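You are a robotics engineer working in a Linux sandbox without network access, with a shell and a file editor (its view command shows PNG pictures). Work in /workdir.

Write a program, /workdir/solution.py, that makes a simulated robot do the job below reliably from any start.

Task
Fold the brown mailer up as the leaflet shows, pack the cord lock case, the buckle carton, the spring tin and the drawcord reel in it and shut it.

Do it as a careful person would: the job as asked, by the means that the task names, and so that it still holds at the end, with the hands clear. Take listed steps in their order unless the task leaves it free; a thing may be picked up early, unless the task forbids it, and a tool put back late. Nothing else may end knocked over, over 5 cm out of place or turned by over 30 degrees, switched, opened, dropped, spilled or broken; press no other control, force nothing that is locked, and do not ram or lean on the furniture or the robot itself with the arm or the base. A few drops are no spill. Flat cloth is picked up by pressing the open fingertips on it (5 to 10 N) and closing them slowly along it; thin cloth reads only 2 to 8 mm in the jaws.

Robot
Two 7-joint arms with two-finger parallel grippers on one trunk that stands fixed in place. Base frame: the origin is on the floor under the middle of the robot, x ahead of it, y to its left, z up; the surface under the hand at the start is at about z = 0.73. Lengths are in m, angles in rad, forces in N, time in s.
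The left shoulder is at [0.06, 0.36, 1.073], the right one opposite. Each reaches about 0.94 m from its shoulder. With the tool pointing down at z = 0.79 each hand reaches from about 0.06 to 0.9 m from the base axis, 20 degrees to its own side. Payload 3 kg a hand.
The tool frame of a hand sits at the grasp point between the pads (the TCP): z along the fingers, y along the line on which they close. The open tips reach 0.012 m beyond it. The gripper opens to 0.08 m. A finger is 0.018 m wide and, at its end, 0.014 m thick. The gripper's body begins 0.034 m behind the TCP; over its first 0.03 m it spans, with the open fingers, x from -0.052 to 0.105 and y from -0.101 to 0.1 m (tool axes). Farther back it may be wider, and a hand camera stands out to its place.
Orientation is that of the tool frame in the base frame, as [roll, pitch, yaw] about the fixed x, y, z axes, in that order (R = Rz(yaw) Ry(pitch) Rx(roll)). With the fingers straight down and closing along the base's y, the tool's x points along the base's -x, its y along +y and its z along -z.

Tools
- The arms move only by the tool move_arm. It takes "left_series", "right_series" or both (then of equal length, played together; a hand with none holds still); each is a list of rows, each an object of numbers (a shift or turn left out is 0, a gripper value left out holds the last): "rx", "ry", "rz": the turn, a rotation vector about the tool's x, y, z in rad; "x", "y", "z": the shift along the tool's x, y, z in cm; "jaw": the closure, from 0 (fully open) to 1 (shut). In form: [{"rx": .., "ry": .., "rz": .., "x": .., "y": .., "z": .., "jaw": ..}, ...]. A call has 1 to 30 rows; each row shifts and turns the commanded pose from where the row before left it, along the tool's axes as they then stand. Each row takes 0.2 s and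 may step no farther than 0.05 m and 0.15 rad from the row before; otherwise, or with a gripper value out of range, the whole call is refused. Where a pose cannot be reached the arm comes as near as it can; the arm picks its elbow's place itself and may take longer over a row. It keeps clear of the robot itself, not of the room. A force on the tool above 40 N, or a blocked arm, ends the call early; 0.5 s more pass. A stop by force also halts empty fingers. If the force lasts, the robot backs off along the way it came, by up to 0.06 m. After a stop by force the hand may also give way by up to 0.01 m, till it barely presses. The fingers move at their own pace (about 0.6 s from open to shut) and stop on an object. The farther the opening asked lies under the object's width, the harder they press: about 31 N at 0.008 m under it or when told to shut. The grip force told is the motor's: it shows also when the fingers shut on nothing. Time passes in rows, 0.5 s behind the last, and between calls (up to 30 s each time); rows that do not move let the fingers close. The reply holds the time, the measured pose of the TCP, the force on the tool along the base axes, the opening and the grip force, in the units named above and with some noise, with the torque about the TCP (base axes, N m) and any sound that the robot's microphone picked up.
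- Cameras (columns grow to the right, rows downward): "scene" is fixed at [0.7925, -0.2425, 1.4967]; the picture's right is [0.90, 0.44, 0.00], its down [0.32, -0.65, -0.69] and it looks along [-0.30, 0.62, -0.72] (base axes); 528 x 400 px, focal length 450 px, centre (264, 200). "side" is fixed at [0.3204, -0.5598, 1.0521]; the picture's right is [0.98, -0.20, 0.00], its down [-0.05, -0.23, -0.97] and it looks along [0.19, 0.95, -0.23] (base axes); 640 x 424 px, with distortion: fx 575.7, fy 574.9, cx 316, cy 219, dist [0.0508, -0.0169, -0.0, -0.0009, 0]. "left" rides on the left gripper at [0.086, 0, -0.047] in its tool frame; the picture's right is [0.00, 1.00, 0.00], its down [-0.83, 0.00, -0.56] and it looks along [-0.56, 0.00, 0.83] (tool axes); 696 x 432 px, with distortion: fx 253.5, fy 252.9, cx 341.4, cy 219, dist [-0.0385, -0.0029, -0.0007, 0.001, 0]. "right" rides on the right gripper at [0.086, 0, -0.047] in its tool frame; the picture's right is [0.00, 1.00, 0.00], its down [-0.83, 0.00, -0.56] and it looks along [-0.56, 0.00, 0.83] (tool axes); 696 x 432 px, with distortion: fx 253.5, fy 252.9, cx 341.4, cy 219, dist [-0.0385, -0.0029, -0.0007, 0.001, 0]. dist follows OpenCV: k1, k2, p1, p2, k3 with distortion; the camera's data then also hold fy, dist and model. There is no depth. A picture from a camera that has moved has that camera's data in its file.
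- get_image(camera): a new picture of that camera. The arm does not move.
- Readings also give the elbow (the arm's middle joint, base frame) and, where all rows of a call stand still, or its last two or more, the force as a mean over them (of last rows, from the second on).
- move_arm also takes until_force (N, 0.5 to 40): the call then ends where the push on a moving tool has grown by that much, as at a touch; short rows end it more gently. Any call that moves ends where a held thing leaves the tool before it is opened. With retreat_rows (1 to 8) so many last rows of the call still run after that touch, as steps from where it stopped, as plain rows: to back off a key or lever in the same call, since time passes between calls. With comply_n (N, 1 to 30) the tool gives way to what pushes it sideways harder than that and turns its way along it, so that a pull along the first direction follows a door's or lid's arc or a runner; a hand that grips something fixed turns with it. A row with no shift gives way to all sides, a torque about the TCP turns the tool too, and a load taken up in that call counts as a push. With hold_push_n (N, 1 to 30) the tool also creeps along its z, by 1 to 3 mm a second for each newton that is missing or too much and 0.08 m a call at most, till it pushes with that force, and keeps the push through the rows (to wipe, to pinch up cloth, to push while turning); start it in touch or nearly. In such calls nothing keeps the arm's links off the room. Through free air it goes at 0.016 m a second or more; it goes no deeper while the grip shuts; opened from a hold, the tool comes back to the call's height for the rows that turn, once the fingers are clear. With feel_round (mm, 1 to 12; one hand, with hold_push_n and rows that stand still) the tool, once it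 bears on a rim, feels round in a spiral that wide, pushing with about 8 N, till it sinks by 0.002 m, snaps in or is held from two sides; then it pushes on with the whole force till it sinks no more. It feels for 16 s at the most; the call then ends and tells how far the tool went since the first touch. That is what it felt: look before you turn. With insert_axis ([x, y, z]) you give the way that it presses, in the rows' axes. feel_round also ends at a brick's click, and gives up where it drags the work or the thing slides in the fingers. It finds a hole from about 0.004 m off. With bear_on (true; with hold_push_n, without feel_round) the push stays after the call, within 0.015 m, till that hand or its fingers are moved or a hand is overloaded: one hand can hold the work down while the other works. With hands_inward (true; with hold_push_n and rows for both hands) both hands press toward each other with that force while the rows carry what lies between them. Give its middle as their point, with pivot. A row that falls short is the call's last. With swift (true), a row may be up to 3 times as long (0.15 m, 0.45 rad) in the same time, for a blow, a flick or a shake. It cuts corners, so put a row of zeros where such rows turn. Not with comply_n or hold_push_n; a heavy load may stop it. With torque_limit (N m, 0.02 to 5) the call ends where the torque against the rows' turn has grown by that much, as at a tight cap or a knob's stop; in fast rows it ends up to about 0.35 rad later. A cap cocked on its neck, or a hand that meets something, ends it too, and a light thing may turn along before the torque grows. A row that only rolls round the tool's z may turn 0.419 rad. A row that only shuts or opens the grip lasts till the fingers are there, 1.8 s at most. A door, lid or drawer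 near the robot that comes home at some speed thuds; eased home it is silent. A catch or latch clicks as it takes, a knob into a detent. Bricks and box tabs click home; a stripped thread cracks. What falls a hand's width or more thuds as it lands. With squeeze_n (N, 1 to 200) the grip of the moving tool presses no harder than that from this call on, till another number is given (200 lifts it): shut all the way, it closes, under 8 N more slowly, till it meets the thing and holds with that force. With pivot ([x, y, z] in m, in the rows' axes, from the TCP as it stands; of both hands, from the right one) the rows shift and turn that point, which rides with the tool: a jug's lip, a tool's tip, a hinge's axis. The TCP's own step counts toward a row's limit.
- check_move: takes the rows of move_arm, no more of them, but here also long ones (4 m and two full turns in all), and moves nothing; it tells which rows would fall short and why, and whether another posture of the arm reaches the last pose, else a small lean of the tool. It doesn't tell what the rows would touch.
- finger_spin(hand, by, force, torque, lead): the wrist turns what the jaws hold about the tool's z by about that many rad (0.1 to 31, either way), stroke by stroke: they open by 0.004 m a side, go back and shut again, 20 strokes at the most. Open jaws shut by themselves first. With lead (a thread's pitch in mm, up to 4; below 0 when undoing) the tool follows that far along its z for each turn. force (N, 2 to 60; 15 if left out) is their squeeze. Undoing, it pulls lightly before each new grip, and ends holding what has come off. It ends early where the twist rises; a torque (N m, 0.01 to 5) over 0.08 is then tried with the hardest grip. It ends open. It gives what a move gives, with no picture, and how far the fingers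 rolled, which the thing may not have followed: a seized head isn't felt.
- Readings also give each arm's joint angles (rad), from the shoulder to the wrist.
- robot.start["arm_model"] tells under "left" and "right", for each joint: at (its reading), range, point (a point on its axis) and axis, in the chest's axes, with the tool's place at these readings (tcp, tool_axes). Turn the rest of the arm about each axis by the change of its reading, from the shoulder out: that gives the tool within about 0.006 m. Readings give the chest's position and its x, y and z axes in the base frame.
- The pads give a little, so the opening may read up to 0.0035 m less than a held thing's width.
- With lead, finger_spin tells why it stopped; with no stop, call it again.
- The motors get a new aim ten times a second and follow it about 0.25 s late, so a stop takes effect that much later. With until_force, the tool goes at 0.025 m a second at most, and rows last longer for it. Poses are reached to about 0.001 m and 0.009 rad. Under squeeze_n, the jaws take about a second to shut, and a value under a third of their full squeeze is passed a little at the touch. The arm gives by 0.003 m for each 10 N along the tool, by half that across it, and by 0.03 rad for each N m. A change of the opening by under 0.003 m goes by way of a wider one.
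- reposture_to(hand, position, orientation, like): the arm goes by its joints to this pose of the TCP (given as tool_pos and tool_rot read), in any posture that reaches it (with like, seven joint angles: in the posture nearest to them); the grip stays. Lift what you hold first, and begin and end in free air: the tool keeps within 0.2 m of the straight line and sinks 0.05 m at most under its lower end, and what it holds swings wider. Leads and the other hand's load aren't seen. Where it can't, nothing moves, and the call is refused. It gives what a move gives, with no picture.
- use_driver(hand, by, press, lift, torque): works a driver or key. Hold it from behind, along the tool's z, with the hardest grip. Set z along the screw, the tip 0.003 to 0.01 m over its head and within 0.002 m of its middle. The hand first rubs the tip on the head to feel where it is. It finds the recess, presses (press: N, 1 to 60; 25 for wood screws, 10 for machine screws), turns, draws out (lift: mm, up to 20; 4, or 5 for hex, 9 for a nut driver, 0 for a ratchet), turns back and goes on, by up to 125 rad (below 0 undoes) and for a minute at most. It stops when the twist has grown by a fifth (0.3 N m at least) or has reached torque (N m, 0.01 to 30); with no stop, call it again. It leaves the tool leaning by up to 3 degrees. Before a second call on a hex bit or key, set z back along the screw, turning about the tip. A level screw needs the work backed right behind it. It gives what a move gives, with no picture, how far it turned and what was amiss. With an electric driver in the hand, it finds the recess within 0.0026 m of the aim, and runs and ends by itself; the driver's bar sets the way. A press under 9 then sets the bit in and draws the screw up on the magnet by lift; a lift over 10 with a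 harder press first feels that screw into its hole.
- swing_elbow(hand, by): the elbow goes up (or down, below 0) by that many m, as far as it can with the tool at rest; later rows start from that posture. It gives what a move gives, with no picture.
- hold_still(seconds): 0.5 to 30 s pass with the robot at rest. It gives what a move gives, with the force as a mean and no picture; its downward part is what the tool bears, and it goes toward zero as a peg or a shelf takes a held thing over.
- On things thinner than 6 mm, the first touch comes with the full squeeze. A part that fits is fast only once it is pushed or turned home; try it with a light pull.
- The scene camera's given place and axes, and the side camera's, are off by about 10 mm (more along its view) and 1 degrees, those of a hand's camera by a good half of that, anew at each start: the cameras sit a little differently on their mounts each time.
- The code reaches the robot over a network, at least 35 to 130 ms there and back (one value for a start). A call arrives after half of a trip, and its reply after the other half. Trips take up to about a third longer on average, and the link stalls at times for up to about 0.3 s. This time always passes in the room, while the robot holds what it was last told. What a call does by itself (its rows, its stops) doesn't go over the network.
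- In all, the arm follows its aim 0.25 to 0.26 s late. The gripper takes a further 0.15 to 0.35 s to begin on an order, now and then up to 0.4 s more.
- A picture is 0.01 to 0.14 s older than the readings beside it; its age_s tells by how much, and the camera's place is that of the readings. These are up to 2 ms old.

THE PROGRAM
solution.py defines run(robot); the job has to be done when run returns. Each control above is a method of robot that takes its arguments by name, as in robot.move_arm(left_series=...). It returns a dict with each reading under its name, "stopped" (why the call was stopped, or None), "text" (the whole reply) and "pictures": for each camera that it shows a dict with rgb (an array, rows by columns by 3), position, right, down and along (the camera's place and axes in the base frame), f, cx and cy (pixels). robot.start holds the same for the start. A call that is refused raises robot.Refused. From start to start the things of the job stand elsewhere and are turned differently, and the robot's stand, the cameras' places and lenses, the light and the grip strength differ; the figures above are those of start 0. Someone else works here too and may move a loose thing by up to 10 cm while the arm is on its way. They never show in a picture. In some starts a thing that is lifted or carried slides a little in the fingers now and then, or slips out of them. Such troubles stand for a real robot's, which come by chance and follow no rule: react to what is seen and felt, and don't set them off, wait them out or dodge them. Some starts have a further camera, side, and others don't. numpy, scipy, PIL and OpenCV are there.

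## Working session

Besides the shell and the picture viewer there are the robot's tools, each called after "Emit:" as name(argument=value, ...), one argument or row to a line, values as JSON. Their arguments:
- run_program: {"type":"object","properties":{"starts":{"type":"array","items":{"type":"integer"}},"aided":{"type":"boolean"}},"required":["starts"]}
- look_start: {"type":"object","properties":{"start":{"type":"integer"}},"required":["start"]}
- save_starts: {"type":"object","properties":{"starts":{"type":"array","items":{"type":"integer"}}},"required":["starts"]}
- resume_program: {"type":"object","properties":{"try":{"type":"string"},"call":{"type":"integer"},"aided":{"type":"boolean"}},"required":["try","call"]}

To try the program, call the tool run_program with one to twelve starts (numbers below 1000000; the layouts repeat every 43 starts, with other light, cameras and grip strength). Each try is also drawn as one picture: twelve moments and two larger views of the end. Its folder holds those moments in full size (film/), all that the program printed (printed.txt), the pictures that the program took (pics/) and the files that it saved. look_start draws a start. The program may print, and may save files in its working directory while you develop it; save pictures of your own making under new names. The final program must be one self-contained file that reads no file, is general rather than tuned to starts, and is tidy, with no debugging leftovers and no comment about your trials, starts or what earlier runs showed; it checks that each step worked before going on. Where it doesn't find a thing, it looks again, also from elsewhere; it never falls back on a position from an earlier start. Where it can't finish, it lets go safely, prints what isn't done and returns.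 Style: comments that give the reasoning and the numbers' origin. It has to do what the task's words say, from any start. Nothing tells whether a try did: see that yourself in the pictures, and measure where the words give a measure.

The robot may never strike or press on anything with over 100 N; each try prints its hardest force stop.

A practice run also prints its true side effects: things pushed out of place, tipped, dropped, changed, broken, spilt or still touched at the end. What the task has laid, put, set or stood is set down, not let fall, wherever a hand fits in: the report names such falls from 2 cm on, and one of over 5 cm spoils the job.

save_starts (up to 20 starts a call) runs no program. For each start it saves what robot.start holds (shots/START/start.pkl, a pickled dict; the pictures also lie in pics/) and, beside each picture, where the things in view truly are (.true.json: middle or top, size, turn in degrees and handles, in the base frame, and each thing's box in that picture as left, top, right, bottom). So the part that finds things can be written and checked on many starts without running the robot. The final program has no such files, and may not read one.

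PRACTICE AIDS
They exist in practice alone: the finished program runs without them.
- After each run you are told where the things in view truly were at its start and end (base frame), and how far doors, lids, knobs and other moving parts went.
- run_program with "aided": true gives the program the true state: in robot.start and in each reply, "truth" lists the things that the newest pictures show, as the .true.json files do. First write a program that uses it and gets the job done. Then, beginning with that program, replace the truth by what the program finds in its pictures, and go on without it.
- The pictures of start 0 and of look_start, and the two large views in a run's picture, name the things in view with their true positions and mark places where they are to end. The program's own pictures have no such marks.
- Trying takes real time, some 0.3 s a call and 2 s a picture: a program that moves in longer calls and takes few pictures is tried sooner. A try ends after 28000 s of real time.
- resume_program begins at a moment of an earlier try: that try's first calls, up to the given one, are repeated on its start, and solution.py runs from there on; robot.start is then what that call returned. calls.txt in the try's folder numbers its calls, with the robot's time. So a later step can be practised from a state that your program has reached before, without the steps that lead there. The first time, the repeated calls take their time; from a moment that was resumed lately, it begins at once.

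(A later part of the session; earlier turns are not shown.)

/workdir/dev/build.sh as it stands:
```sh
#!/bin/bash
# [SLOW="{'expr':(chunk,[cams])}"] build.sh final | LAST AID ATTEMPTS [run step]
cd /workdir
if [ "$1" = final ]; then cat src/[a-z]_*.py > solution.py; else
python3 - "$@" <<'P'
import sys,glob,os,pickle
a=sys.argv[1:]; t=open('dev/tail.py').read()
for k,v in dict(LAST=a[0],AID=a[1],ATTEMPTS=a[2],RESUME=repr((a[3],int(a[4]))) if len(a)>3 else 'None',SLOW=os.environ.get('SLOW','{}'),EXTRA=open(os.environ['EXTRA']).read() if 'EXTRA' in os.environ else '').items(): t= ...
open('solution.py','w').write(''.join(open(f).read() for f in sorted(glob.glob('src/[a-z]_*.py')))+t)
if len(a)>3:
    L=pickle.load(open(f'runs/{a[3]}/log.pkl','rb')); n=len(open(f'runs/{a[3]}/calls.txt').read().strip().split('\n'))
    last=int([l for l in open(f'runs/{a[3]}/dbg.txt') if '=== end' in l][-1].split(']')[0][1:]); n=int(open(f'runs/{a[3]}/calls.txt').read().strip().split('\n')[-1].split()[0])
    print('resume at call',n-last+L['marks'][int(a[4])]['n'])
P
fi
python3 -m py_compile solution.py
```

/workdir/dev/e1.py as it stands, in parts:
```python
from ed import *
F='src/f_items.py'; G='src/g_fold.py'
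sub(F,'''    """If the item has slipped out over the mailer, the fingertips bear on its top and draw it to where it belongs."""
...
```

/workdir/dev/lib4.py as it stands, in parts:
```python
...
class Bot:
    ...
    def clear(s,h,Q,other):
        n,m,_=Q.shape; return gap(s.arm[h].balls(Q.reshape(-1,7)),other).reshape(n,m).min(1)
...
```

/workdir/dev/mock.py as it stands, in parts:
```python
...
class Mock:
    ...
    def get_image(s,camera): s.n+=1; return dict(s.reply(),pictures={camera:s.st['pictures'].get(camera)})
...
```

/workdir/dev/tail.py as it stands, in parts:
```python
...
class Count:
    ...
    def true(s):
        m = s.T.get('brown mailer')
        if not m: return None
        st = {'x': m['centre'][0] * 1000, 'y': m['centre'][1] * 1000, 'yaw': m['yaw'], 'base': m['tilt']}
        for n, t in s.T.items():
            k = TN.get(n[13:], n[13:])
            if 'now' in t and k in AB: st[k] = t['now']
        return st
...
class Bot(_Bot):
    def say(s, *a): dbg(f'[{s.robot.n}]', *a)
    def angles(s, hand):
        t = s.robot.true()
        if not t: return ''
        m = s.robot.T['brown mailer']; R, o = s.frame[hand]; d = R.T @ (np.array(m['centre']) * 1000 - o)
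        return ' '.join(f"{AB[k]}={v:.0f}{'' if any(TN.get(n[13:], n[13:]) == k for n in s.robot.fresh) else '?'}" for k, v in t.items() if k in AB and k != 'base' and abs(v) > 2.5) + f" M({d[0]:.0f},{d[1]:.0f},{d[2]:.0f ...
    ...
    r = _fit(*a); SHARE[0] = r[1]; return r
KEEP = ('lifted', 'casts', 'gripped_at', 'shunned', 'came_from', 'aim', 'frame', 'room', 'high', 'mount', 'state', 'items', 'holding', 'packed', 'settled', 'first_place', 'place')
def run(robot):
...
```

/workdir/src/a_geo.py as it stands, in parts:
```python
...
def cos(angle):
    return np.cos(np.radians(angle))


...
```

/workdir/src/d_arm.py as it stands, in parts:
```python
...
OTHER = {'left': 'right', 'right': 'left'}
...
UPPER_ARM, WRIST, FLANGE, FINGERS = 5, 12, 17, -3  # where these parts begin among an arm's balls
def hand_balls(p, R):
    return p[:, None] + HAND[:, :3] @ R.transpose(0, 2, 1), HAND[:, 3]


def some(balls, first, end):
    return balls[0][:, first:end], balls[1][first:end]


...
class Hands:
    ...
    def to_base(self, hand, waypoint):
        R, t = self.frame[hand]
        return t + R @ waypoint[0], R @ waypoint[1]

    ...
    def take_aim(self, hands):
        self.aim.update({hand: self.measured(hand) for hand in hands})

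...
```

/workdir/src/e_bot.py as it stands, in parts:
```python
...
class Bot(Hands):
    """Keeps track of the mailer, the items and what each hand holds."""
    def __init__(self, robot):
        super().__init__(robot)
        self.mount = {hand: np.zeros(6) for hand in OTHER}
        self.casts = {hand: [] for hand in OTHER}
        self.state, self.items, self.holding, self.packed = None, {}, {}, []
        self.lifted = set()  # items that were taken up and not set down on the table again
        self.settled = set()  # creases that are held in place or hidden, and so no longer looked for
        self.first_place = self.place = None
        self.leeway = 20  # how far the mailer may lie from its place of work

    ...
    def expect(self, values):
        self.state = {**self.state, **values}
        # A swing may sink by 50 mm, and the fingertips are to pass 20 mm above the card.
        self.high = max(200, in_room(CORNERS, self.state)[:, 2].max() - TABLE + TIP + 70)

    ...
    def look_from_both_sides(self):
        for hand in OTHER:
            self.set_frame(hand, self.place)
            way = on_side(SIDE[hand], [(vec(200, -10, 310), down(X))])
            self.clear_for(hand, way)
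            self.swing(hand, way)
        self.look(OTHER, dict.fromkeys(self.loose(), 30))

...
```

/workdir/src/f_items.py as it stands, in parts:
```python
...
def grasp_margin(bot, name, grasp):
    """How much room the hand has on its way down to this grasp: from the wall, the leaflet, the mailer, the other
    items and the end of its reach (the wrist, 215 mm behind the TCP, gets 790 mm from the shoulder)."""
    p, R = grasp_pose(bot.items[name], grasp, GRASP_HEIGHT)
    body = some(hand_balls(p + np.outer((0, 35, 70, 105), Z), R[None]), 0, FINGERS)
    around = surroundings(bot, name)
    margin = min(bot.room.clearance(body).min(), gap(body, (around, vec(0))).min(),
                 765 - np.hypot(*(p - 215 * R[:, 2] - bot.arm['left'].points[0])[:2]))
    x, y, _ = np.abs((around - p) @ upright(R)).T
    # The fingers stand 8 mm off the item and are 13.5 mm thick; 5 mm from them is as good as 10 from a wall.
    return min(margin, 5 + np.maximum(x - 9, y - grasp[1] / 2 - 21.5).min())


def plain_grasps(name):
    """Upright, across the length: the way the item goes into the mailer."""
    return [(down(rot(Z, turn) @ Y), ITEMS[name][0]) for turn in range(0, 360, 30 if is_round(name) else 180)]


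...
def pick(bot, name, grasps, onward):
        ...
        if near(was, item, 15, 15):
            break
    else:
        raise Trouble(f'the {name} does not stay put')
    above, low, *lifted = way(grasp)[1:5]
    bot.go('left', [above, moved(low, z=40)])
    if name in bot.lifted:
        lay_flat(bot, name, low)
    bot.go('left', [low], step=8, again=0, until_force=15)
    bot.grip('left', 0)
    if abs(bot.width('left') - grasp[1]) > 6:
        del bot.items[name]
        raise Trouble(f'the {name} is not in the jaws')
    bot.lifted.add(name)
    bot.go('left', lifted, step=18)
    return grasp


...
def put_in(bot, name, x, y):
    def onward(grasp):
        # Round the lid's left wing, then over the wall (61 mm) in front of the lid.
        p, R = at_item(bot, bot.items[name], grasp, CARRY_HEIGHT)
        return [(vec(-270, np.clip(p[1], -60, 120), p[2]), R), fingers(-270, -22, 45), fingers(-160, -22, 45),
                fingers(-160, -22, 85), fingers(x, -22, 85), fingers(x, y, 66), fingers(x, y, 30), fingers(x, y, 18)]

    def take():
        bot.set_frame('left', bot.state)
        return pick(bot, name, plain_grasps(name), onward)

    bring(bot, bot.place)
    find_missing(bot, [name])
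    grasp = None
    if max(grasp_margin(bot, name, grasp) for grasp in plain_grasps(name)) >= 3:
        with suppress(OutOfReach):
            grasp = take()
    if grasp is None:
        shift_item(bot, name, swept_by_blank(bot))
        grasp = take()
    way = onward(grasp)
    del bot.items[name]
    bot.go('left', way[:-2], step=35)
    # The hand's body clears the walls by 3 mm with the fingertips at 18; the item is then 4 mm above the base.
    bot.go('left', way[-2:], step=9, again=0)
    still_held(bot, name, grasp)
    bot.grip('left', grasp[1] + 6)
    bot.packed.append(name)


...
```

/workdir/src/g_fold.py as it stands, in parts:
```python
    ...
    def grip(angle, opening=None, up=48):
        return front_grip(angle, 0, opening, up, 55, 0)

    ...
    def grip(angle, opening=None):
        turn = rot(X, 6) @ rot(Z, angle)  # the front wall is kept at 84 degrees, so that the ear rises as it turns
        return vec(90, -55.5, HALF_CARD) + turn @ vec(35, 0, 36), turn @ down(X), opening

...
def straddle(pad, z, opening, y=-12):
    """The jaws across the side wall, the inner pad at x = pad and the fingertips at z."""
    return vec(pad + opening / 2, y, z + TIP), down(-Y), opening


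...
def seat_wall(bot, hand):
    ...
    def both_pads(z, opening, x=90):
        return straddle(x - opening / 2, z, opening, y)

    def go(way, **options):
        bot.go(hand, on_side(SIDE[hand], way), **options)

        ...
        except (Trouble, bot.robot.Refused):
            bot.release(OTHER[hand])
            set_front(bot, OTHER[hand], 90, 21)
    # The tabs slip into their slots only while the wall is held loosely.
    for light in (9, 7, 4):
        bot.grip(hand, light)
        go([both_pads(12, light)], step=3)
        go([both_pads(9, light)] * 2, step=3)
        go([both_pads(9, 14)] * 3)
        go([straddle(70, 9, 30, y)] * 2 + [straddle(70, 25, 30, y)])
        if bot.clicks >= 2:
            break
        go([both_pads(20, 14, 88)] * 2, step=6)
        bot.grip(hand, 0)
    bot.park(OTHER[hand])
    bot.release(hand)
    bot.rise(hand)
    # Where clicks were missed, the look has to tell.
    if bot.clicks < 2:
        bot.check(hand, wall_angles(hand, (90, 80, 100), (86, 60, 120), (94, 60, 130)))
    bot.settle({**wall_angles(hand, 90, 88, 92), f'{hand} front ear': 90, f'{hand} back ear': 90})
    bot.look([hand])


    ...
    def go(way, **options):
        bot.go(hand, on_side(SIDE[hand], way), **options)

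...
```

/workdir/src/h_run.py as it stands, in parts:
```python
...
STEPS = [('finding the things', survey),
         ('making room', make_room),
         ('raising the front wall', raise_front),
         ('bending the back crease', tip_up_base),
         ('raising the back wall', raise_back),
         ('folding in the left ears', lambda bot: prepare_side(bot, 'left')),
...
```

View /tmp/m0.png

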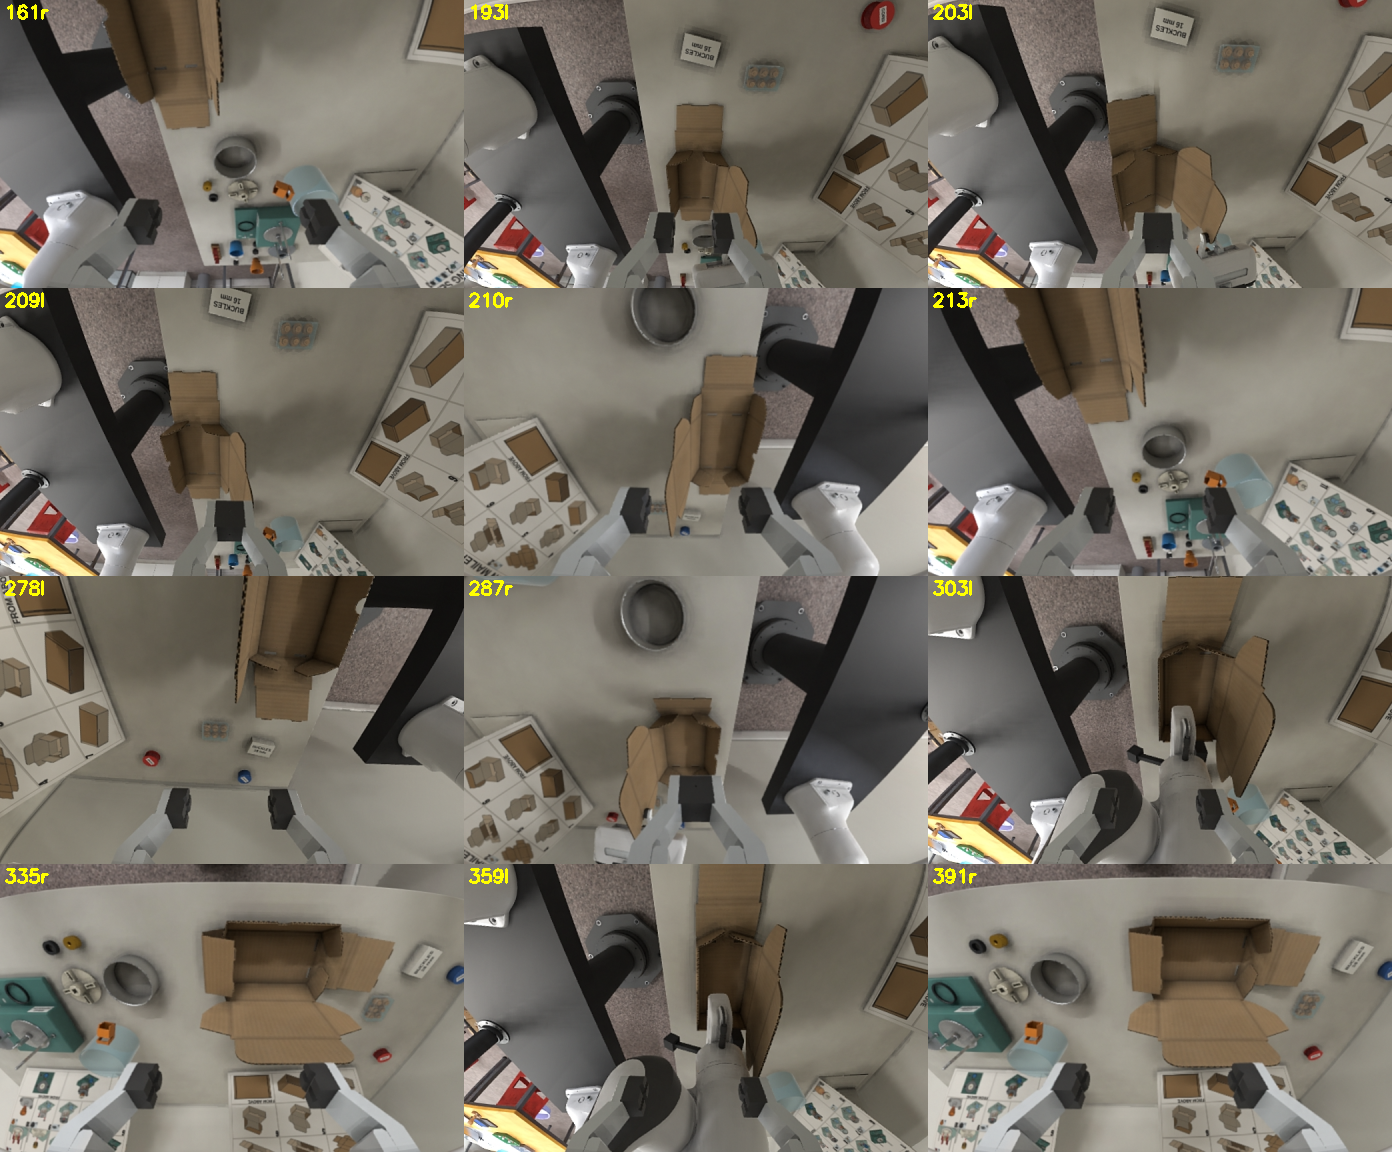

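```bash
cd /workdir; cat > dev/x_277.py <<'P'
_step = STEPS[7][1]; done=[]
def first_(bot):
    if not done:
        done.append(1); bot.take_aim(OTHER); bot.came_from=dict(bot.aim); bot.holding={}
        bot.robot.get_image(camera='scene'); bot.robot.get_image(camera='right')
        t=bot.robot.true(); bot.expect({k:v for k,v in t.items() if k in bot.state or 'right' in k and 'wall' in k}); bot.say(bot.angles('left'))
        bot.look_from_both_sides()
    _step(bot)
STEPS[7]=(STEPS[7][0],first_)
_tg = Bot.together
def tg(s, ways, *a, **kw):
    f = sys._getframe(1)
    while f.f_code.co_name in ('go', 'grip', 'shift', 'together'): f = f.f_back
    _tg(s, ways, *a, **kw)
    if f.f_code.co_name == 'seat_wall' and f.f_locals.get('light', 9) == 9:
        s.robot.get_image(camera='scene'); s.robot.get_image(camera='left'); s.say('      pic', s.angles('left'), 'clicks', s.clicks)
tg.__code__ = tg.__code__.replace(co_name='together'); Bot.together = tg
P
EXTRA=dev/x_277.py dev/build.sh 7 0 1 102_start277 7; grep -n "=== 7" -A60 runs/102_start277/dbg.txt | sed 's/ q \[.*//' | cut -d- -f2- | sed 's/  */ /g' | sed -n '8,30p'
```

```text
resume at call 240
[247] hold_lid:1793 l [-74 94 156] e [-0.3 -0.4 -0.4] F [ 0.3 -0.2 0.3] w 2.8 | rO=44? rbe=74? rfe=68? B=73 F=71? L=4 lfe=67 lO=36 lbe=73 M(0,0,2) y0 t0
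[248] hold_lid:1795 l [-74 94 150] e [-0.6 1.8 4.3] F [0.1 1.3 7.7] w 2.8 | rO=44? rbe=74? rfe=68? B=73 F=71? L=5 lfe=67 lO=36 lbe=73 M(-1,2,2) y0 t0
[249] hold_lid:1796 l [-74 77 153] e [-0.8 2.5 4.2] F [1.6 2.4 9.1] w 2.8 | rO=44? rbe=74? rfe=68? B=80 F=71? L=3 lfe=67 lO=36 lbe=73 M(-1,2,2) y0 t0
[250] swing r cost 59.9 [-1.4 0.4 2. 2.3 -0.4 1. -0.7] 
[251] LOOK r 1.00 err(2.1,2.8) 0.1 F65(-6) lfe73(+6) rfe73(+5)
[252] approach:1056 r [226 -28 94] e [-0.4 0.8 -0.8] F [-0.1 0.5 0.4] w 0.0 | rO=41 rbe=74? rfe=68 B=80 F=71? lfe=67? lO=36? lbe=73 M(-2,-3,2) y-0 t0
[254] fold_right_flap:2046 r [ 99 -67 92] e [0.7 0.4 0.9] F [ 1.9 -0.4 0.5] w 65.7 | rO=91 rP=11 rbe=97 rI=9 rfe=93 B=80? F=65 L=3 lfe=67? lO=36? lbe=74 M(-3,-4,4) y-0 t3
[255] fold_right_flap:2048 l [-74 52 153] e [-2. 3.9 6.1] F [-1.1 2.8 13.7] w 2.8 | rO=90 rP=12 rbe=90 rI=9 rfe=91 B=80? F=65 L=6 lfe=67? lO=36? lbe=74? M(-2,1,2) y1 t0
[256] fold_right_flap:2052 r [ 81 -31 73] e [ 0.9 -1.7 1.4] F [ 2.7 -5.1 3.3] w 66.3 | rO=90 rP=56 rbe=90 rI=9 rfe=90 B=80? F=86 L=5 lfe=67? lO=36? lbe=74? M(-2,-1,1) y2 t0
[257] fold_right_flap:2054 r [ 74 -35 57] e [-0.1 -0.6 2. ] F [ 0.7 -0.9 2.8] w 57.2 | rO=90 rP=94 rbe=90 rI=19 rfe=89 B=80? F=84 L=4 lfe=67? lO=36? lbe=74? M(-2,-1,1) y2 t0
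[258] fold_right_flap:2055 r [ 72 -22 47] e [0.5 0.5 0.8] F [-0.3 0.1 2.2] w 50.7 | rO=90 rP=96 rbe=90 rI=27 rfe=90 B=80? F=85 L=4 lfe=67? lO=36? lbe=74? M(-2,-1,1) y1 t0
[259] seat_wall:1985 r [ 87 -22 34] e [-2.5 0.1 1.4] F [-7.5 0.9 0.9] w 21.1 | rO=89 rP=92 rbe=89 rI=70 rfe=89 B=80? F=85 L=4 lfe=67? lO=36? lbe=74? M(-1,-1,2) y2 t0
[260] seat_wall:1986 r [ 88 -22 32] e [-1.7 0.1 4.2] F [-3.7 -0.5 9. ] w 17.4 | rO=89 rP=82 rbe=89 rI=85 rfe=89 B=80? F=83 L=4 lfe=67? lO=36? lbe=74? M(-1,-1,1) y1 t0
[261] seat_wall:1988 r [ 88 -22 32] e [-1.7 0.1 4.2] F [-4. -0.5 9.2] w 17.4 | rO=89 rP=82 rbe=89 rI=86 rfe=89 B=80? F=83 L=4 lfe=67? lO=36? lbe=74? M(-1,-1,1) y1 t0
[262] release:1075 l [-116 51 210] e [ 0.1 -0.2 -1.3] F [ 0.1 -0. -0.3] w 50.1 | rO=89 rP=81 rbe=89 rI=86 rfe=89 B=83 F=83 L=4? lfe=67? lO=36? lbe=74? M(1,3,1) y1 t0
[263] swing:935 l [-117 47 301] e [0.4 0.5 0.4] F [0.2 0.7 0.2] w 50.1 | rO=89 rP=81 rbe=89 rI=87 rfe=89 B=83 F=83 L=4 lfe=67? lO=36? lbe=74? M(-0,0,1) y1 t0
[264] swing l cost 3.3 [ 0.1 -0.4 0.3 2.6 0.2 1. -1.3] 
[265] LOOK l 0.99 err(-0.4,0.4) 0.7 lO32(-5) rbe73(-16) rfe73(-16) rP85(+5) rI95(+7)
[266] approach:1056 l [-68 -68 101] e [1.1 0.5 0.8] F [ 1.6 -0.3 -0.1] w 50.1 | rO=89 rP=80 rbe=89 rI=89 rfe=89 B=83 F=83 L=4? lfe=72 lO=30 lbe=74? M(0,-0,1) y-1 t0
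[267] pinch:1629 l [-68 -62 51] e [0.3 0. 0.3] F [-1.3 0. 0.4] w 50.1 | rO=89 rP=79 rbe=89 rI=89 rfe=89 B=83? F=83 L=4? lfe=72 lO=30 lbe=74 M(0,-0,1) y-1 t0
[268] pinch:1630 l [-68 -62 51] e [ 0.5 -0.3 0.6] F [ 0.3 0.5 -0.5] w 2.8 | rO=89 rP=79 rbe=89 rI=90 rfe=89 B=83? F=83 L=4? lfe=72 lO=30 lbe=74 M(0,-0,1) y-1 t0
[269] set_front:1972 l [-68 -56 48] e [ 0.6 -0.7 4.2] F [ 1.3 -1.7 12.7] w 2.8 | rO=89 rP=79 rbe=89 rI=90 rfe=89 B=83? F=90 L=4? lfe=70 lO=10 lbe=74 M(0,-0,1) y-1 t0
[270] seat_wall:2005 r [ 88 -22 32] e [2. 1.1 4.6] F [4.1 0.9 3.2] w 10.2 | rO=90 rP=69 rbe=90 rI=110 rfe=90 B=83? F=90 L=4? lfe=70 lO=10 lbe=74 M(-0,0,1) y1 t0
```

Emit:
resume_program(
  try="101_start277",
  call=292,
  aided=true,
)

```text
start 277: the program ran to its end; ended at 637 s after 75 calls; force stops 0; side effects: none; picture: runs/103_start277/film.png
truly, at the start (base frame, m): brown mailer middle [0.561, 0.145, 0.731], turned -144.0 degrees; cord lock case middle [0.465, 0.301, 0.741], turned 65.0 degrees; brown mailer inside top [0.563, 0.142, 0.733], turned -144.0 degrees; buckle carton middle [0.482, 0.435, 0.74], turned -161.0 degrees; spring tin middle [0.508, 0.574, 0.74], turned 131.0 degrees; drawcord reel middle [0.777, 0.516, 0.74], turned -62.0 degrees; brown mailer right outer wall middle [0.461, 0.074, 0.731], turned to -0.0 degrees (shut 90.0, open 0.0); brown mailer right wall top middle [0.435, 0.055, 0.731], turned to 0.0 degrees (shut 90.0, open 0.0); brown mailer right back ear middle [0.517, 0.011, 0.731], turned to 0.0 degrees (shut 90.0, open 0.0); brown mailer right inner wall middle [0.409, 0.036, 0.731], turned to 0.0 degrees (shut 90.0, open 0.0); brown mailer right front ear middle [0.42, 0.146, 0.731], turned to -0.0 degrees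 (shut 90.0, open 0.0); brown mailer back wall middle [0.61, 0.076, 0.731], turned to -0.0 degrees (shut 90.0, open 0.0); brown mailer front wall middle [0.512, 0.214, 0.731], turned to 0.0 degrees (shut 90.0, open 0.0); brown mailer right lid wing middle [0.575, -0.052, 0.731], turned to 0.0 degrees (shut 90.0, open 0.0); brown mailer lid middle [0.659, 0.009, 0.731], turned to -0.0 degrees (shut 90.0, open 0.0); liner ring middle [0.525, -0.165, 0.75], turned -90.0 degrees
truly, at the end (base frame, m): brown mailer middle [0.485, 0.127, 0.731], turned -91.0 degrees; cord lock case middle [0.601, 0.406, 0.741], turned 0.0 degrees; brown mailer inside top [0.489, 0.127, 0.733], turned -91.0 degrees; buckle carton middle [0.482, 0.451, 0.74], turned 167.0 degrees; spring tin middle [0.508, 0.574, 0.74], turned 131.0 degrees; drawcord reel middle [0.777, 0.516, 0.74], turned -62.0 degrees; brown mailer tuck flap middle [0.558, 0.126, 0.921], turned to 9.4 degrees (shut 90.0, open 0.0); brown mailer right lid wing middle [0.557, 0.023, 0.843], turned to -1.3 degrees (shut 90.0, open 0.0); brown mailer lid middle [0.558, 0.126, 0.842], turned to 9.7 degrees (shut 90.0, open 0.0); brown mailer right inner wall middle [0.484, 0.024, 0.793], turned to 72.0 degrees (shut 90.0, open 0.0); brown mailer right wall top middle [0.484, -0.003, 0.78], turned to 36.5 degrees (shut 90.0, open 0.0); brown mailer right front ear middle [0.442, 0.03, 0.765], turned to 72.1 degrees (shut 90.0, open 0.0); brown mailer right back ear middle [0.523, 0.031, 0.764], turned to 76.2 degrees (shut 90.0, open 0.0); brown mailer right outer wall middle [0.484, 0.015, 0.754], turned to 50.9 degrees (shut 90.0, open 0.0); brown mailer left lid wing middle [0.559, 0.229, 0.843], turned to -1.2 degrees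 (shut 90.0, open 0.0); brown mailer front wall middle [0.42, 0.128, 0.759], turned to 71.0 degrees (shut 90.0, open 0.0)
truly, parts that move: brown mailer right outer wall turns from 90 (shut) to 0 (open) degrees: -0 at the start, -0.1 to 93.3 on the way, 50.9 at the end; brown mailer right wall top turns from 90 (shut) to 0 (open) degrees: 0 at the start, -0.5 to 70 on the way, 36.5 at the end; brown mailer right back ear turns from 90 (shut) to 0 (open) degrees: 0 at the start, 0 to 139.5 on the way, 76.2 at the end; brown mailer right inner wall turns from 90 (shut) to 0 (open) degrees: 0 at the start, 0 to 122.2 on the way, 72 at the end; brown mailer right front ear turns from 90 (shut) to 0 (open) degrees: -0 at the start, -0 to 97.2 on the way, 72.1 at the end; brown mailer back wall turns from 90 (shut) to 0 (open) degrees: -0 at the start, -0.1 to 91 on the way, 76.7 at the end; brown mailer front wall turns from 90 (shut) to 0 (open) degrees: 0 at the start, 0 to 124.5 on the way, 71 at the end; brown mailer right lid wing turns from 90 (shut) to 0 (open) degrees: 0 at the start, -5.4 to 0.7 on the way, -1.3 at the end
[75] === end t=637 real 89 rO=51 rP=36 rbe=76 rI=72 rfe=72 B
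```

```bash
cd /workdir; sed 's/ q \[.*//; s/  */ /g; s/ l[fb]e=[0-9]*?*//g; s/ lO=[0-9]*?*//' runs/103_start277/dbg.txt | awk '/together:/{sub(/\|.*/,""); sub(/together:[0-9]*/,""); printf "%s", $0; next} /pic/{sub(/^\[[0-9]*\] pic/,"=>")} {print}' | tail -32 | cut -c1-330; ls runs/103_start277/pics | tail -60 | grep png | tr '\n' ' '
```

```text
=> rO=90 rP=70 rbe=90 rI=109 rfe=90 B=91? F=89 L=8? T=9? M(1,1,1) y-1 t0 clicks 0
[44] seat_wall:2008 r [ 90 -22 21] e [-1.8 0.9 8.1] F [-0.7 0.1 3.7] w 14.5 | rO=90 rP=66 rbe=90 rI=110 rfe=90 B=91? F=89 L=8? T=9? M(-1,-3,1) y-0 t0
=> rO=90 rP=66 rbe=90 rI=110 rfe=90 B=91? F=89 L=8? T=9? M(1,1,1) y-1 t0 clicks 0
[47] seat_wall:2009 r [ 85 -22 37] e [-1.8 0.2 0.5] F [-0.5 -0.2 0.2] w 30.5 | rO=88 rP=56 rbe=89 rI=100 rfe=89 B=91? F=90 L=8? T=9? M(-1,-3,1) y-0 t0
=> rO=88 rP=56 rbe=89 rI=100 rfe=89 B=91? F=90 L=8? T=9? M(1,1,1) y-1 t0 clicks 0
[50] seat_wall:2012 r [ 88 -22 32] e [-1.2 -0.1 0.3] F [-0.9 -0.2 1.2] w 13.8 | rO=90 rP=58 rbe=90 rI=116 rfe=90 B=91? F=90 L=8? T=9? M(-1,-3,1) y-0 t0
=> rO=90 rP=58 rbe=90 rI=116 rfe=90 B=91? F=90 L=8? T=9? M(1,1,1) y-1 t0 clicks 0
[53] seat_wall:2013 r [ 88 -22 32] e [0. 0.2 0.4] F [3.3 1.3 0. ] w 8.8 | rO=90 rP=60 rbe=90 rI=120 rfe=90 B=91? F=90 L=8? T=9? M(-2,-3,1) y1 t0
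=> rO=90 rP=60 rbe=90 rI=120 rfe=90 B=91? F=90 L=8? T=9? M(0,1,1) y0 t0 clicks 0
[56] seat_wall:2005 r [ 88 -22 32] e [0. 0.2 0.4] F [ 2.5 0.6 -0.2] w 9.3 | rO=90 rP=60 rbe=90 rI=119 rfe=90 B=91? F=90 L=8? T=9? M(-2,-3,1) y1 t0
[57] seat_wall:2006 r [ 90 -22 24] e [-1.9 0.6 5.4] F [ 1. -0.7 12.5] w 9.3 | rO=90 rP=62 rbe=90 rI=117 rfe=90 B=91? F=90 L=8? T=9? M(-2,-3,1) y1 t0
[58] seat_wall:2007 r [ 90 -22 21] e [-1.9 0.7 8.2] F [ 2.5 -2.2 17.8] w 9.4 | rO=90 rP=64 rbe=90 rI=116 rfe=90 B=91? F=90 L=8? T=9? M(-2,-3,1) y1 t0
[59] seat_wall:2008 r [ 90 -22 21] e [-2.1 0.5 8.5] F [-0.6 0.1 1. ] w 14.6 | rO=90 rP=62 rbe=90 rI=114 rfe=90 B=91? F=90 L=8? T=9? M(-2,-3,1) y1 t0
[60] seat_wall:2009 r [ 85 -22 37] e [-1. 0.3 0.1] F [-1.3 0.7 0.8] w 30.5 | rO=89 rP=56 rbe=89 rI=102 rfe=89 B=91? F=90 L=8? T=9? M(-2,-3,1) y1 t0
[61] seat_wall:2012 r [ 88 -22 32] e [-0.6 0.1 -0.4] F [-1.3 0.1 0. ] w 13.5 | rO=90 rP=57 rbe=90 rI=118 rfe=90 B=91? F=90 L=8? T=9? M(-1,-3,2) y1 t0
[62] seat_wall:2013 r [ 88 -22 32] e [ 0.2 0.1 -0.4] F [1.9 1.1 0.2] w 9.0 | rO=90 rP=59 rbe=90 rI=121 rfe=90 B=91? F=90 L=8? T=9? M(-2,-3,2) y1 t0
[63] seat_wall:2005 r [ 88 -22 32] e [ 0.2 -0. -0.4] F [1.7 0.8 0.4] w 9.1 | rO=90 rP=59 rbe=90 rI=120 rfe=90 B=91? F=90 L=8? T=9? M(-2,-3,1) y1 t0
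[64] seat_wall:2006 r [ 90 -22 24] e [-1.8 -0. 7.5] F [ 2.9 -2.8 17.3] w 9.1 | rO=90 rP=60 rbe=90 rI=120 rfe=90 B=91? F=90 L=8? T=9? M(-2,-3,1) y1 t0
[65] seat_wall:2007 r [ 90 -22 21] e [-1.9 0.4 10.1] F [ 5.2 -4. 21.5] w 8.9 | rO=90 rP=61 rbe=90 rI=119 rfe=90 B=91? F=90 L=8? T=9? M(-2,-3,1) y1 t0
[66] seat_wall:2008 r [ 90 -22 21] e [-2.2 0.6 10.3] F [-0.9 -0.5 1.1] w 14.1 | rO=90 rP=59 rbe=90 rI=117 rfe=90 B=91? F=90 L=8? T=9? M(-2,-3,1) y1 t0
[67] seat_wall:2009 r [ 85 -22 37] e [ 0.3 -0.5 0.4] F [-0.6 -0.3 0.6] w 30.1 | rO=89 rP=56 rbe=89 rI=102 rfe=89 B=91? F=90 L=8? T=9? M(-2,-3,2) y1 t0
[68] seat_wall:2012 r [ 88 -22 32] e [-1.2 -0.2 0.8] F [-0.7 -0.4 0.2] w 14.4 | rO=90 rP=57 rbe=90 rI=117 rfe=90 B=91? F=90 L=8? T=9? M(-1,-3,1) y1 t0
[69] seat_wall:2013 r [ 88 -22 32] e [ 0.2 -0.2 0.7] F [1.8 0.5 0.5] w 8.9 | rO=90 rP=59 rbe=90 rI=120 rfe=90 B=91? F=90 L=8? T=9? M(-2,-3,1) y1 t0
[70] release:1075 l [-95 -55 116] e [-0.1 -0.4 -0.4] F [0.9 0.5 0.2] w 50.4 | rO=90 rP=59 rbe=90 rI=120 rfe=90 B=82 F=90 L=8? T=9? M(-1,1,2) y0 t0
[71] swing:935 l [429 224 299] e [-0.2 2.1 -0.3] F [0.5 0.5 0.3] w 50.4 | rO=90 rP=59 rbe=90 rI=120 rfe=90 B=82 F=90 L=9 T=9 M(485,128,2) y-90 t0
[72] swing l cost 0.2 [-0.4 -0.8 0. 2.2 0. 1.7 -0.4] 
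[73] release:1075 r [ 88 -22 107] e [-0.4 -0.1 -0.3] F [-0.5 -0.1 -0.5] w 79.7 | rO=51 rP=36 rbe=76 rI=72 rfe=72 B=77 F=71 L=10 T=9 M(-1,-3,1) y-0 t0
[74] seat_wall:2016 r [ 88 -22 299] e [-1.2 -0.8 -0.6] F [-0.9 -0.2 0.1] w 79.7 | rO=51 rP=36 rbe=76 rI=72 rfe=72 B=77? F=71 L=10 T=9 M(-1,-3,1) y-0 t0
[75] LOOK r 0.74 err(1.5,1.7) 0.5 F89(+18) L15(+5) lO16(+8) rO51(+0) rP58(+22) rI50(-22)
rolling in the right wall: the right outer wall stands at 51 degrees
Not done: rolling in the right wall
[75] === end t=637 real 89 rO=51 rP=36 rbe=76 rI=72 rfe=72 B=77? F=71 L=10 T=9 M(485,127,1) y-91 t0
336_right.png 337_scene.png 338_right.png 341_left.png 342_right.png 344_left.png 349_right.png 356_scene.png 357_left.png 359_scene.png 360_left.png 362_scene.png 363_left.png 367_left.png 373_scene.png 374_left.png 376_scene.png 377_left.png 379_scene.png 380_left.png 382_scene.png 383_left.png 385_scene.png 386_left.png 388_scene.png 389_left.png 391_scene.png 392_left.png 412_right.png 
```

```bash
cd /workdir; cat > dev/sw.sh <<'P'
sed 's/ q \[.*//; s/  */ /g; s/ l[fb]e=[0-9]*?*//g; s/ lO=[0-9]*?*//; s/ [LT]=[0-9]*?//g; s/ r[fb]e=\(89\|90\)//g' runs/$1/dbg.txt | grep -v "\] pic" | cut -c1-200
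P
bash dev/sw.sh 103_start277 | sed -n '12,34p'; python3 - <<'P'
import cv2,numpy as np
a=[cv2.imread(f'runs/103_start277/pics/{n}.png') for n in ('363_left','367_left','380_left','386_left')]
cv2.imwrite('/tmp/m0.png',np.vstack([np.hstack(a[:2]),np.hstack(a[2:])]))
P
grep -n "=== 7" -A60 runs/102_start277/dbg.txt | sed 's/ q \[.*//; s/ l[fb]e=[0-9]*?*//g' | cut -d- -f2- | sed 's/  */ /g' | sed -n '31,35p'
```

```text
[13] LOOK r 0.97 err(-0.8,3.2) 0.3 L17(+4) rO48(-3) rP53(+18) rI60(-12)
[14] approach:1056 r [107 -22 102] e [ 1. -0.4 0. ] F [-0.2 -0.2 0.2] w 79.7 | rO=48 rP=35 rbe=77? rI=72 rfe=71 B=78? F=72? M(1,-3,2) y-0 t0
[15] push_curled:1962 r [ 71 -22 83] e [ 0.2 -0.6 0.5] F [-0.2 0.3 0.9] w 79.6 | rO=88 rP=35 rI=72 B=78? F=72? M(1,-3,2) y-0 t1
[16] square_up:2082 l [-98 0 59] e [-0.8 2.4 5.2] F [-1.6 3.8 15. ] w 44.7 | rO=87 rP=35 rI=72 B=78? F=72? rW=-5 M(-0,-2,2) y1 t0
[17] push_curled:1964 r [ 72 -22 47] e [-0.9 0.1 0.7] F [1.3 0.1 0.4] w 49.9 | rO=89 rP=41 rI=85 B=78? F=72? rW=-5? M(-0,-5,1) y1 t0
[18] seat_wall:1985 r [ 87 -22 34] e [-1.8 -0.2 0.6] F [-1.2 -0.4 0.1] w 16.8 | rO=90 rP=53 rI=116 B=78? F=72? rW=-5? M(-1,-5,2) y-0 t0
[21] seat_wall:1986 r [ 88 -22 32] e [-1.1 -0. 1. ] F [-1.2 -0.1 1.6] w 14.2 | rO=90 rP=54 rI=119 B=78? F=72? rW=-5? M(-1,-5,1) y-0 t0
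[24] seat_wall:1988 r [ 88 -22 32] e [ 0.3 -0.4 0.8] F [3.2 0.7 0.1] w 9.1 | rO=90 rP=57 rI=122 B=78? F=72? rW=-5? M(-1,-5,2) y-0 t0
[27] release:1075 l [-157 0 97] e [-0.4 -1. 0.4] F [-0.2 0.8 0.2] w 57.7 | rO=90 rP=59 rI=120 B=78? F=72? rW=-5? M(-3,-2,2) y-0 t0
[28] swing:935 l [-156 -3 301] e [-0.1 0.3 -0.1] F [-0.2 0.1 -0.2] w 57.7 | rO=90 rP=60 rI=120 B=91 F=91 rW=-4 L=8 T=9 M(-2,-5,2) y-0 t0
[29] swing l cost 3.3 [ 0.1 -0.4 0.3 2.6 0.2 1. -1.3] 
[30] LOOK l 0.88 err(-0.3,1.0) 0.6 lO10(+5) rbe77(-13) rfe72(-18) rP85(+25) rI95(-25)
[31] approach:1056 l [-68 -68 101] e [ 0.1 0.4 -0.6] F [-0.2 0.5 0.9] w 50.1 | rO=90 rP=60 rI=120 B=91 F=91 M(0,-1,2) y-1 t0
[32] pinch:1629 l [-68 -62 51] e [-0.2 0.2 -0. ] F [0.1 1.2 0.4] w 50.1 | rO=90 rP=60 rI=120 B=91? F=91 M(0,-1,2) y-1 t0
[33] pinch:1630 l [-68 -62 51] e [-0.7 -0.1 -0.5] F [-1.9 0.4 1. ] w 3.1 | rO=90 rP=61 rI=118 B=91? F=86 M(-1,-1,4) y0 t2
[34] set_front:1972 l [-68 -55 48] e [-0.2 -0.1 2.9] F [-1.2 -2.6 7.6] w 3.1 | rO=90 rP=61 rI=118 B=91? F=89 M(1,-0,1) y-1 t0
[35] seat_wall:2005 r [ 88 -22 32] e [0.2 0.2 0.5] F [3.2 0. 0.8] w 9.8 | rO=90 rP=59 rI=120 B=91? F=89 M(-1,-4,1) y-0 t0
[38] seat_wall:2006 r [ 90 -22 24] e [-1.9 0.4 5.3] F [ 0.5 -1.6 10.4] w 9.4 | rO=90 rP=62 rI=117 B=91? F=89 M(-1,-4,1) y-0 t0
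[41] seat_wall:2007 r [ 90 -22 21] e [-1.9 0.7 7.6] F [ 1.2 -2.6 16. ] w 10.1 | rO=90 rP=70 rI=109 B=91? F=89 M(-1,-4,1) y-0 t0
[44] seat_wall:2008 r [ 90 -22 21] e [-1.8 0.9 8.1] F [-0.7 0.1 3.7] w 14.5 | rO=90 rP=66 rI=110 B=91? F=89 M(-1,-3,1) y-0 t0
[47] seat_wall:2009 r [ 85 -22 37] e [-1.8 0.2 0.5] F [-0.5 -0.2 0.2] w 30.5 | rO=88 rP=56 rI=100 B=91? F=90 M(-1,-3,1) y-0 t0
[50] seat_wall:2012 r [ 88 -22 32] e [-1.2 -0.1 0.3] F [-0.9 -0.2 1.2] w 13.8 | rO=90 rP=58 rI=116 B=91? F=90 M(-1,-3,1) y-0 t0
[53] seat_wall:2013 r [ 88 -22 32] e [0. 0.2 0.4] F [3.3 1.3 0. ] w 8.8 | rO=90 rP=60 rI=120 B=91? F=90 M(-2,-3,1) y1 t0
[271] seat_wall:2006 r [ 90 -22 24] e [0.3 0.6 3.9] F [ 2.8 -1.3 9.9] w 10.0 | rO=90 rP=77 rbe=90 rI=104 rfe=90 B=83? F=90 L=4? lO=9 M(-0,0,1) y1 t0
[272] NOTE ['heard: click, click']
[272] seat_wall:2007 r [ 90 -22 21] e [0.2 0.7 6.5] F [ 2.5 -1.1 15.3] w 9.6 | rO=90 rP=80 rbe=90 rI=100 rfe=90 B=83? F=90 L=4? lO=9 M(-0,0,1) y1 t0
[273] seat_wall:2008 r [ 90 -22 21] e [0.6 1.6 6.7] F [-0.2 -0.2 -0.1] w 13.7 | rO=90 rP=80 rbe=89 rI=99 rfe=90 B=83? F=90 L=4? lO=9 M(-0,1,2) y2 t0
[274] seat_wall:2009 r [ 85 -22 37] e [ 0.8 -0.7 -1. ] F [ 0.7 -0.6 -0.3] w 29.8 | rO=90 rP=82 rbe=89 rI=97 rfe=90 B=83? F=90 L=4? lO=9 M(-0,1,2) y2 t0
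```

View /tmp/m0.png

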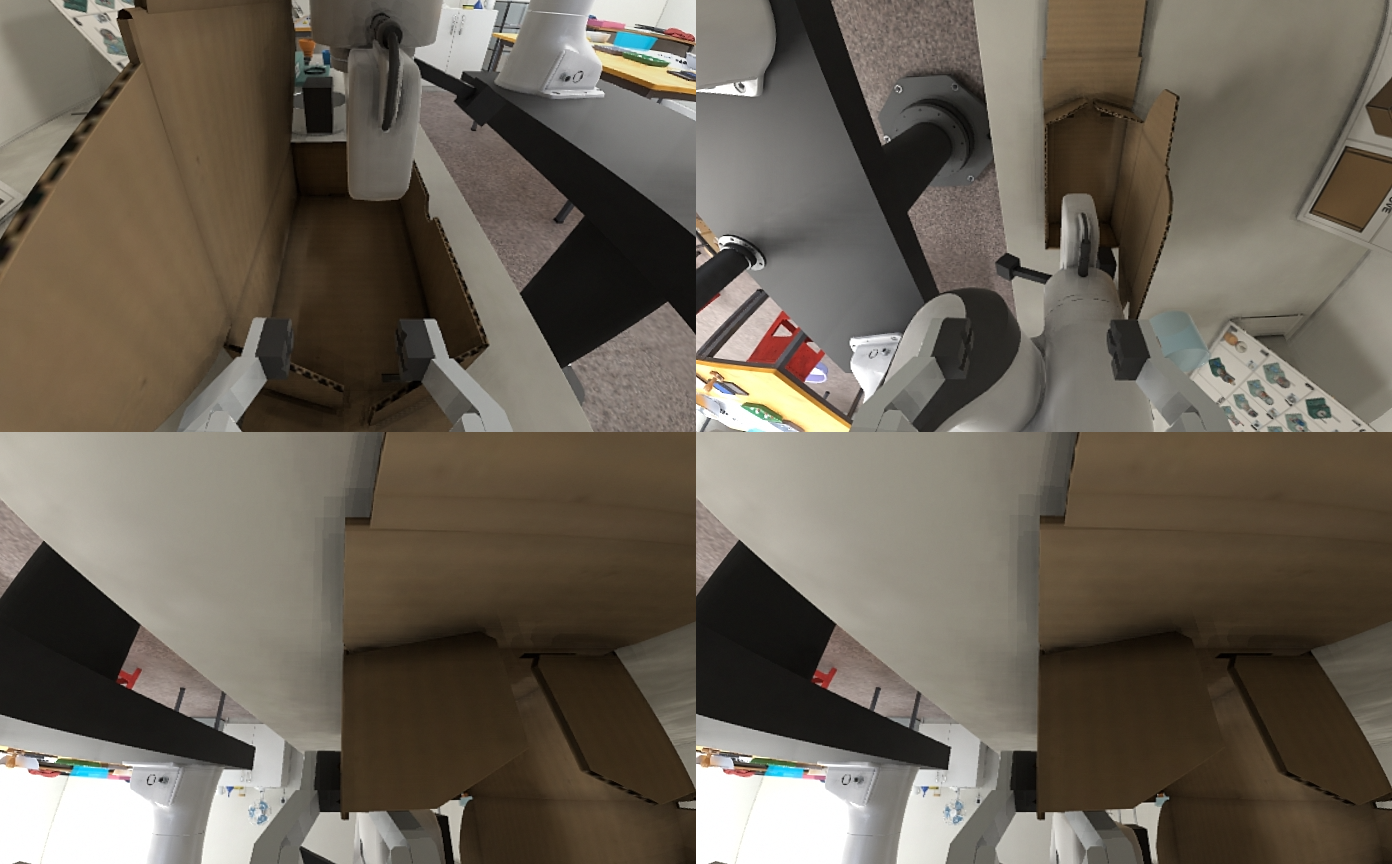

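```bash
cd /workdir; python3 - <<'P'
def rep(f,a,b):
    t=open(f).read(); assert t.count(a)==1,(f,a); open(f,'w').write(t.replace(a,b))
rep('src/g_fold.py',"""        go([both_pads(9, 14)] * 3)
        go([straddle(70, 9, 30, y)]""","""        go([both_pads(9, 14)] * 3)
        if bot.clicks < 2:
            # Pads that cling to the wall keep the palm off its top. So it comes down again with 1.5 mm of play in the jaws.
            go([both_pads(20, 14)], step=6)
            bot.grip(hand, 10.8)
            go([both_pads(9, 10.8)] * 2, step=3)
            bot.grip(hand, light)
            go([both_pads(9, 14)] * 3)
        go([straddle(70, 9, 30, y)]""")
rep('src/e_bot.py',"""        self.settled = set()""","""        self.baulked = []  # grasps at which the fingers met something on their way down
        self.settled = set()""")
rep('src/f_items.py',"""    body = some(hand_balls(p + np.outer((0, 35, 70, 105), Z), R[None]), 0, FINGERS)
""","""    body = some(hand_balls(p + np.outer((0, 35, 70, 105), Z), R[None]), 0, FINGERS)
    baulked = sum(np.linalg.norm(p - place) < 12 and abs(R[:, 1] @ turn[:, 1]) > cos(20) for place, turn in bot.baulked)
""")
rep('src/f_items.py',"""y - grasp[1] / 2 - 21.5).min())
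""","""y - grasp[1] / 2 - 21.5).min()) - 15 * baulked
""")
rep('src/f_items.py',"""    bot.go('left', [low], step=8, again=0, until_force=15)
    bot.grip('left', 0)
""","""    bot.baulked.append(bot.to_base('left', low))
    bot.go('left', [low], step=8, again=0, until_force=15)
    bot.baulked.clear()
    bot.grip('left', 0)
""")
rep('src/f_items.py',"for grasp in plain_grasps(name)) >= 3:","for grasp in plain_grasps(name)) >= 6:")
P
sed -i "s/KEEP = ('lifted'/KEEP = ('baulked', 'lifted'/" dev/tail.py; sed -i '/^_tg = Bot.together/,$d' dev/x_277.py; EXTRA=dev/x_277.py dev/build.sh 7 0 1 102_start277 7
```

```text
resume at call 240
```

Emit:
resume_program(
  try="101_start277",
  call=292,
  aided=true,
)

```text
start 277: the program ran to its end; ended at 658 s after 70 calls; force stops 0; side effects: none; picture: runs/104_start277/film.png
truly, at the start (base frame, m): brown mailer middle [0.561, 0.145, 0.731], turned -144.0 degrees; cord lock case middle [0.465, 0.301, 0.741], turned 65.0 degrees; brown mailer inside top [0.563, 0.142, 0.733], turned -144.0 degrees; buckle carton middle [0.482, 0.435, 0.74], turned -161.0 degrees; spring tin middle [0.508, 0.574, 0.74], turned 131.0 degrees; drawcord reel middle [0.777, 0.516, 0.74], turned -62.0 degrees; brown mailer right outer wall middle [0.461, 0.074, 0.731], turned to -0.0 degrees (shut 90.0, open 0.0); brown mailer right wall top middle [0.435, 0.055, 0.731], turned to 0.0 degrees (shut 90.0, open 0.0); brown mailer right back ear middle [0.517, 0.011, 0.731], turned to 0.0 degrees (shut 90.0, open 0.0); brown mailer right inner wall middle [0.409, 0.036, 0.731], turned to 0.0 degrees (shut 90.0, open 0.0); brown mailer right front ear middle [0.42, 0.146, 0.731], turned to -0.0 degrees (shut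 90.0, open 0.0); brown mailer back wall middle [0.61, 0.076, 0.731], turned to -0.0 degrees (shut 90.0, open 0.0); brown mailer front wall middle [0.512, 0.214, 0.731], turned to 0.0 degrees (shut 90.0, open 0.0); brown mailer right lid wing middle [0.575, -0.052, 0.731], turned to 0.0 degrees (shut 90.0, open 0.0); brown mailer lid middle [0.659, 0.009, 0.731], turned to -0.0 degrees (shut 90.0, open 0.0); liner ring middle [0.525, -0.165, 0.75], turned -90.0 degrees
truly, at the end (base frame, m): brown mailer middle [0.485, 0.124, 0.731], turned -91.0 degrees; cord lock case middle [0.601, 0.406, 0.741], turned 0.0 degrees; brown mailer inside top [0.489, 0.124, 0.733], turned -91.0 degrees; buckle carton middle [0.482, 0.451, 0.74], turned 167.0 degrees; spring tin middle [0.508, 0.574, 0.74], turned 131.0 degrees; drawcord reel middle [0.777, 0.516, 0.74], turned -62.0 degrees; brown mailer tuck flap middle [0.56, 0.123, 0.921], turned to 8.7 degrees (shut 90.0, open 0.0); brown mailer right lid wing middle [0.557, 0.019, 0.842], turned to -1.4 degrees (shut 90.0, open 0.0); brown mailer lid middle [0.558, 0.123, 0.842], turned to 9.7 degrees (shut 90.0, open 0.0); brown mailer right inner wall middle [0.484, 0.021, 0.793], turned to 71.8 degrees (shut 90.0, open 0.0); brown mailer right wall top middle [0.483, -0.006, 0.78], turned to 37.6 degrees (shut 90.0, open 0.0); brown mailer right front ear middle [0.441, 0.027, 0.765], turned to 72.0 degrees (shut 90.0, open 0.0); brown mailer right back ear middle [0.523, 0.027, 0.764], turned to 75.9 degrees (shut 90.0, open 0.0); brown mailer right outer wall middle [0.484, 0.012, 0.754], turned to 51.0 degrees (shut 90.0, open 0.0); brown mailer left lid wing middle [0.56, 0.226, 0.842], turned to -1.2 degrees (shut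 90.0, open 0.0); brown mailer front wall middle [0.42, 0.124, 0.759], turned to 70.8 degrees (shut 90.0, open 0.0)
truly, parts that move: brown mailer right outer wall turns from 90 (shut) to 0 (open) degrees: -0 at the start, -0 to 90.5 on the way, 51 at the end; brown mailer right wall top turns from 90 (shut) to 0 (open) degrees: 0 at the start, 0 to 72.4 on the way, 37.6 at the end; brown mailer right back ear turns from 90 (shut) to 0 (open) degrees: 0 at the start, 0 to 90 on the way, 75.9 at the end; brown mailer right inner wall turns from 90 (shut) to 0 (open) degrees: 0 at the start, 0 to 122.2 on the way, 71.8 at the end; brown mailer right front ear turns from 90 (shut) to 0 (open) degrees: -0 at the start, -0 to 90 on the way, 72 at the end; brown mailer back wall turns from 90 (shut) to 0 (open) degrees: -0 at the start, -0 to 91 on the way, 76.2 at the end; brown mailer front wall turns from 90 (shut) to 0 (open) degrees: 0 at the start, 0 to 91.3 on the way, 70.8 at the end; brown mailer right lid wing turns from 90 (shut) to 0 (open) degrees: 0 at the start, -5.4 to 0.4 on the way, -1.4 at the end
[70] === end t=658 real 90 rO=51 rP=38 rbe=76 rI=72 rfe=72 B
```

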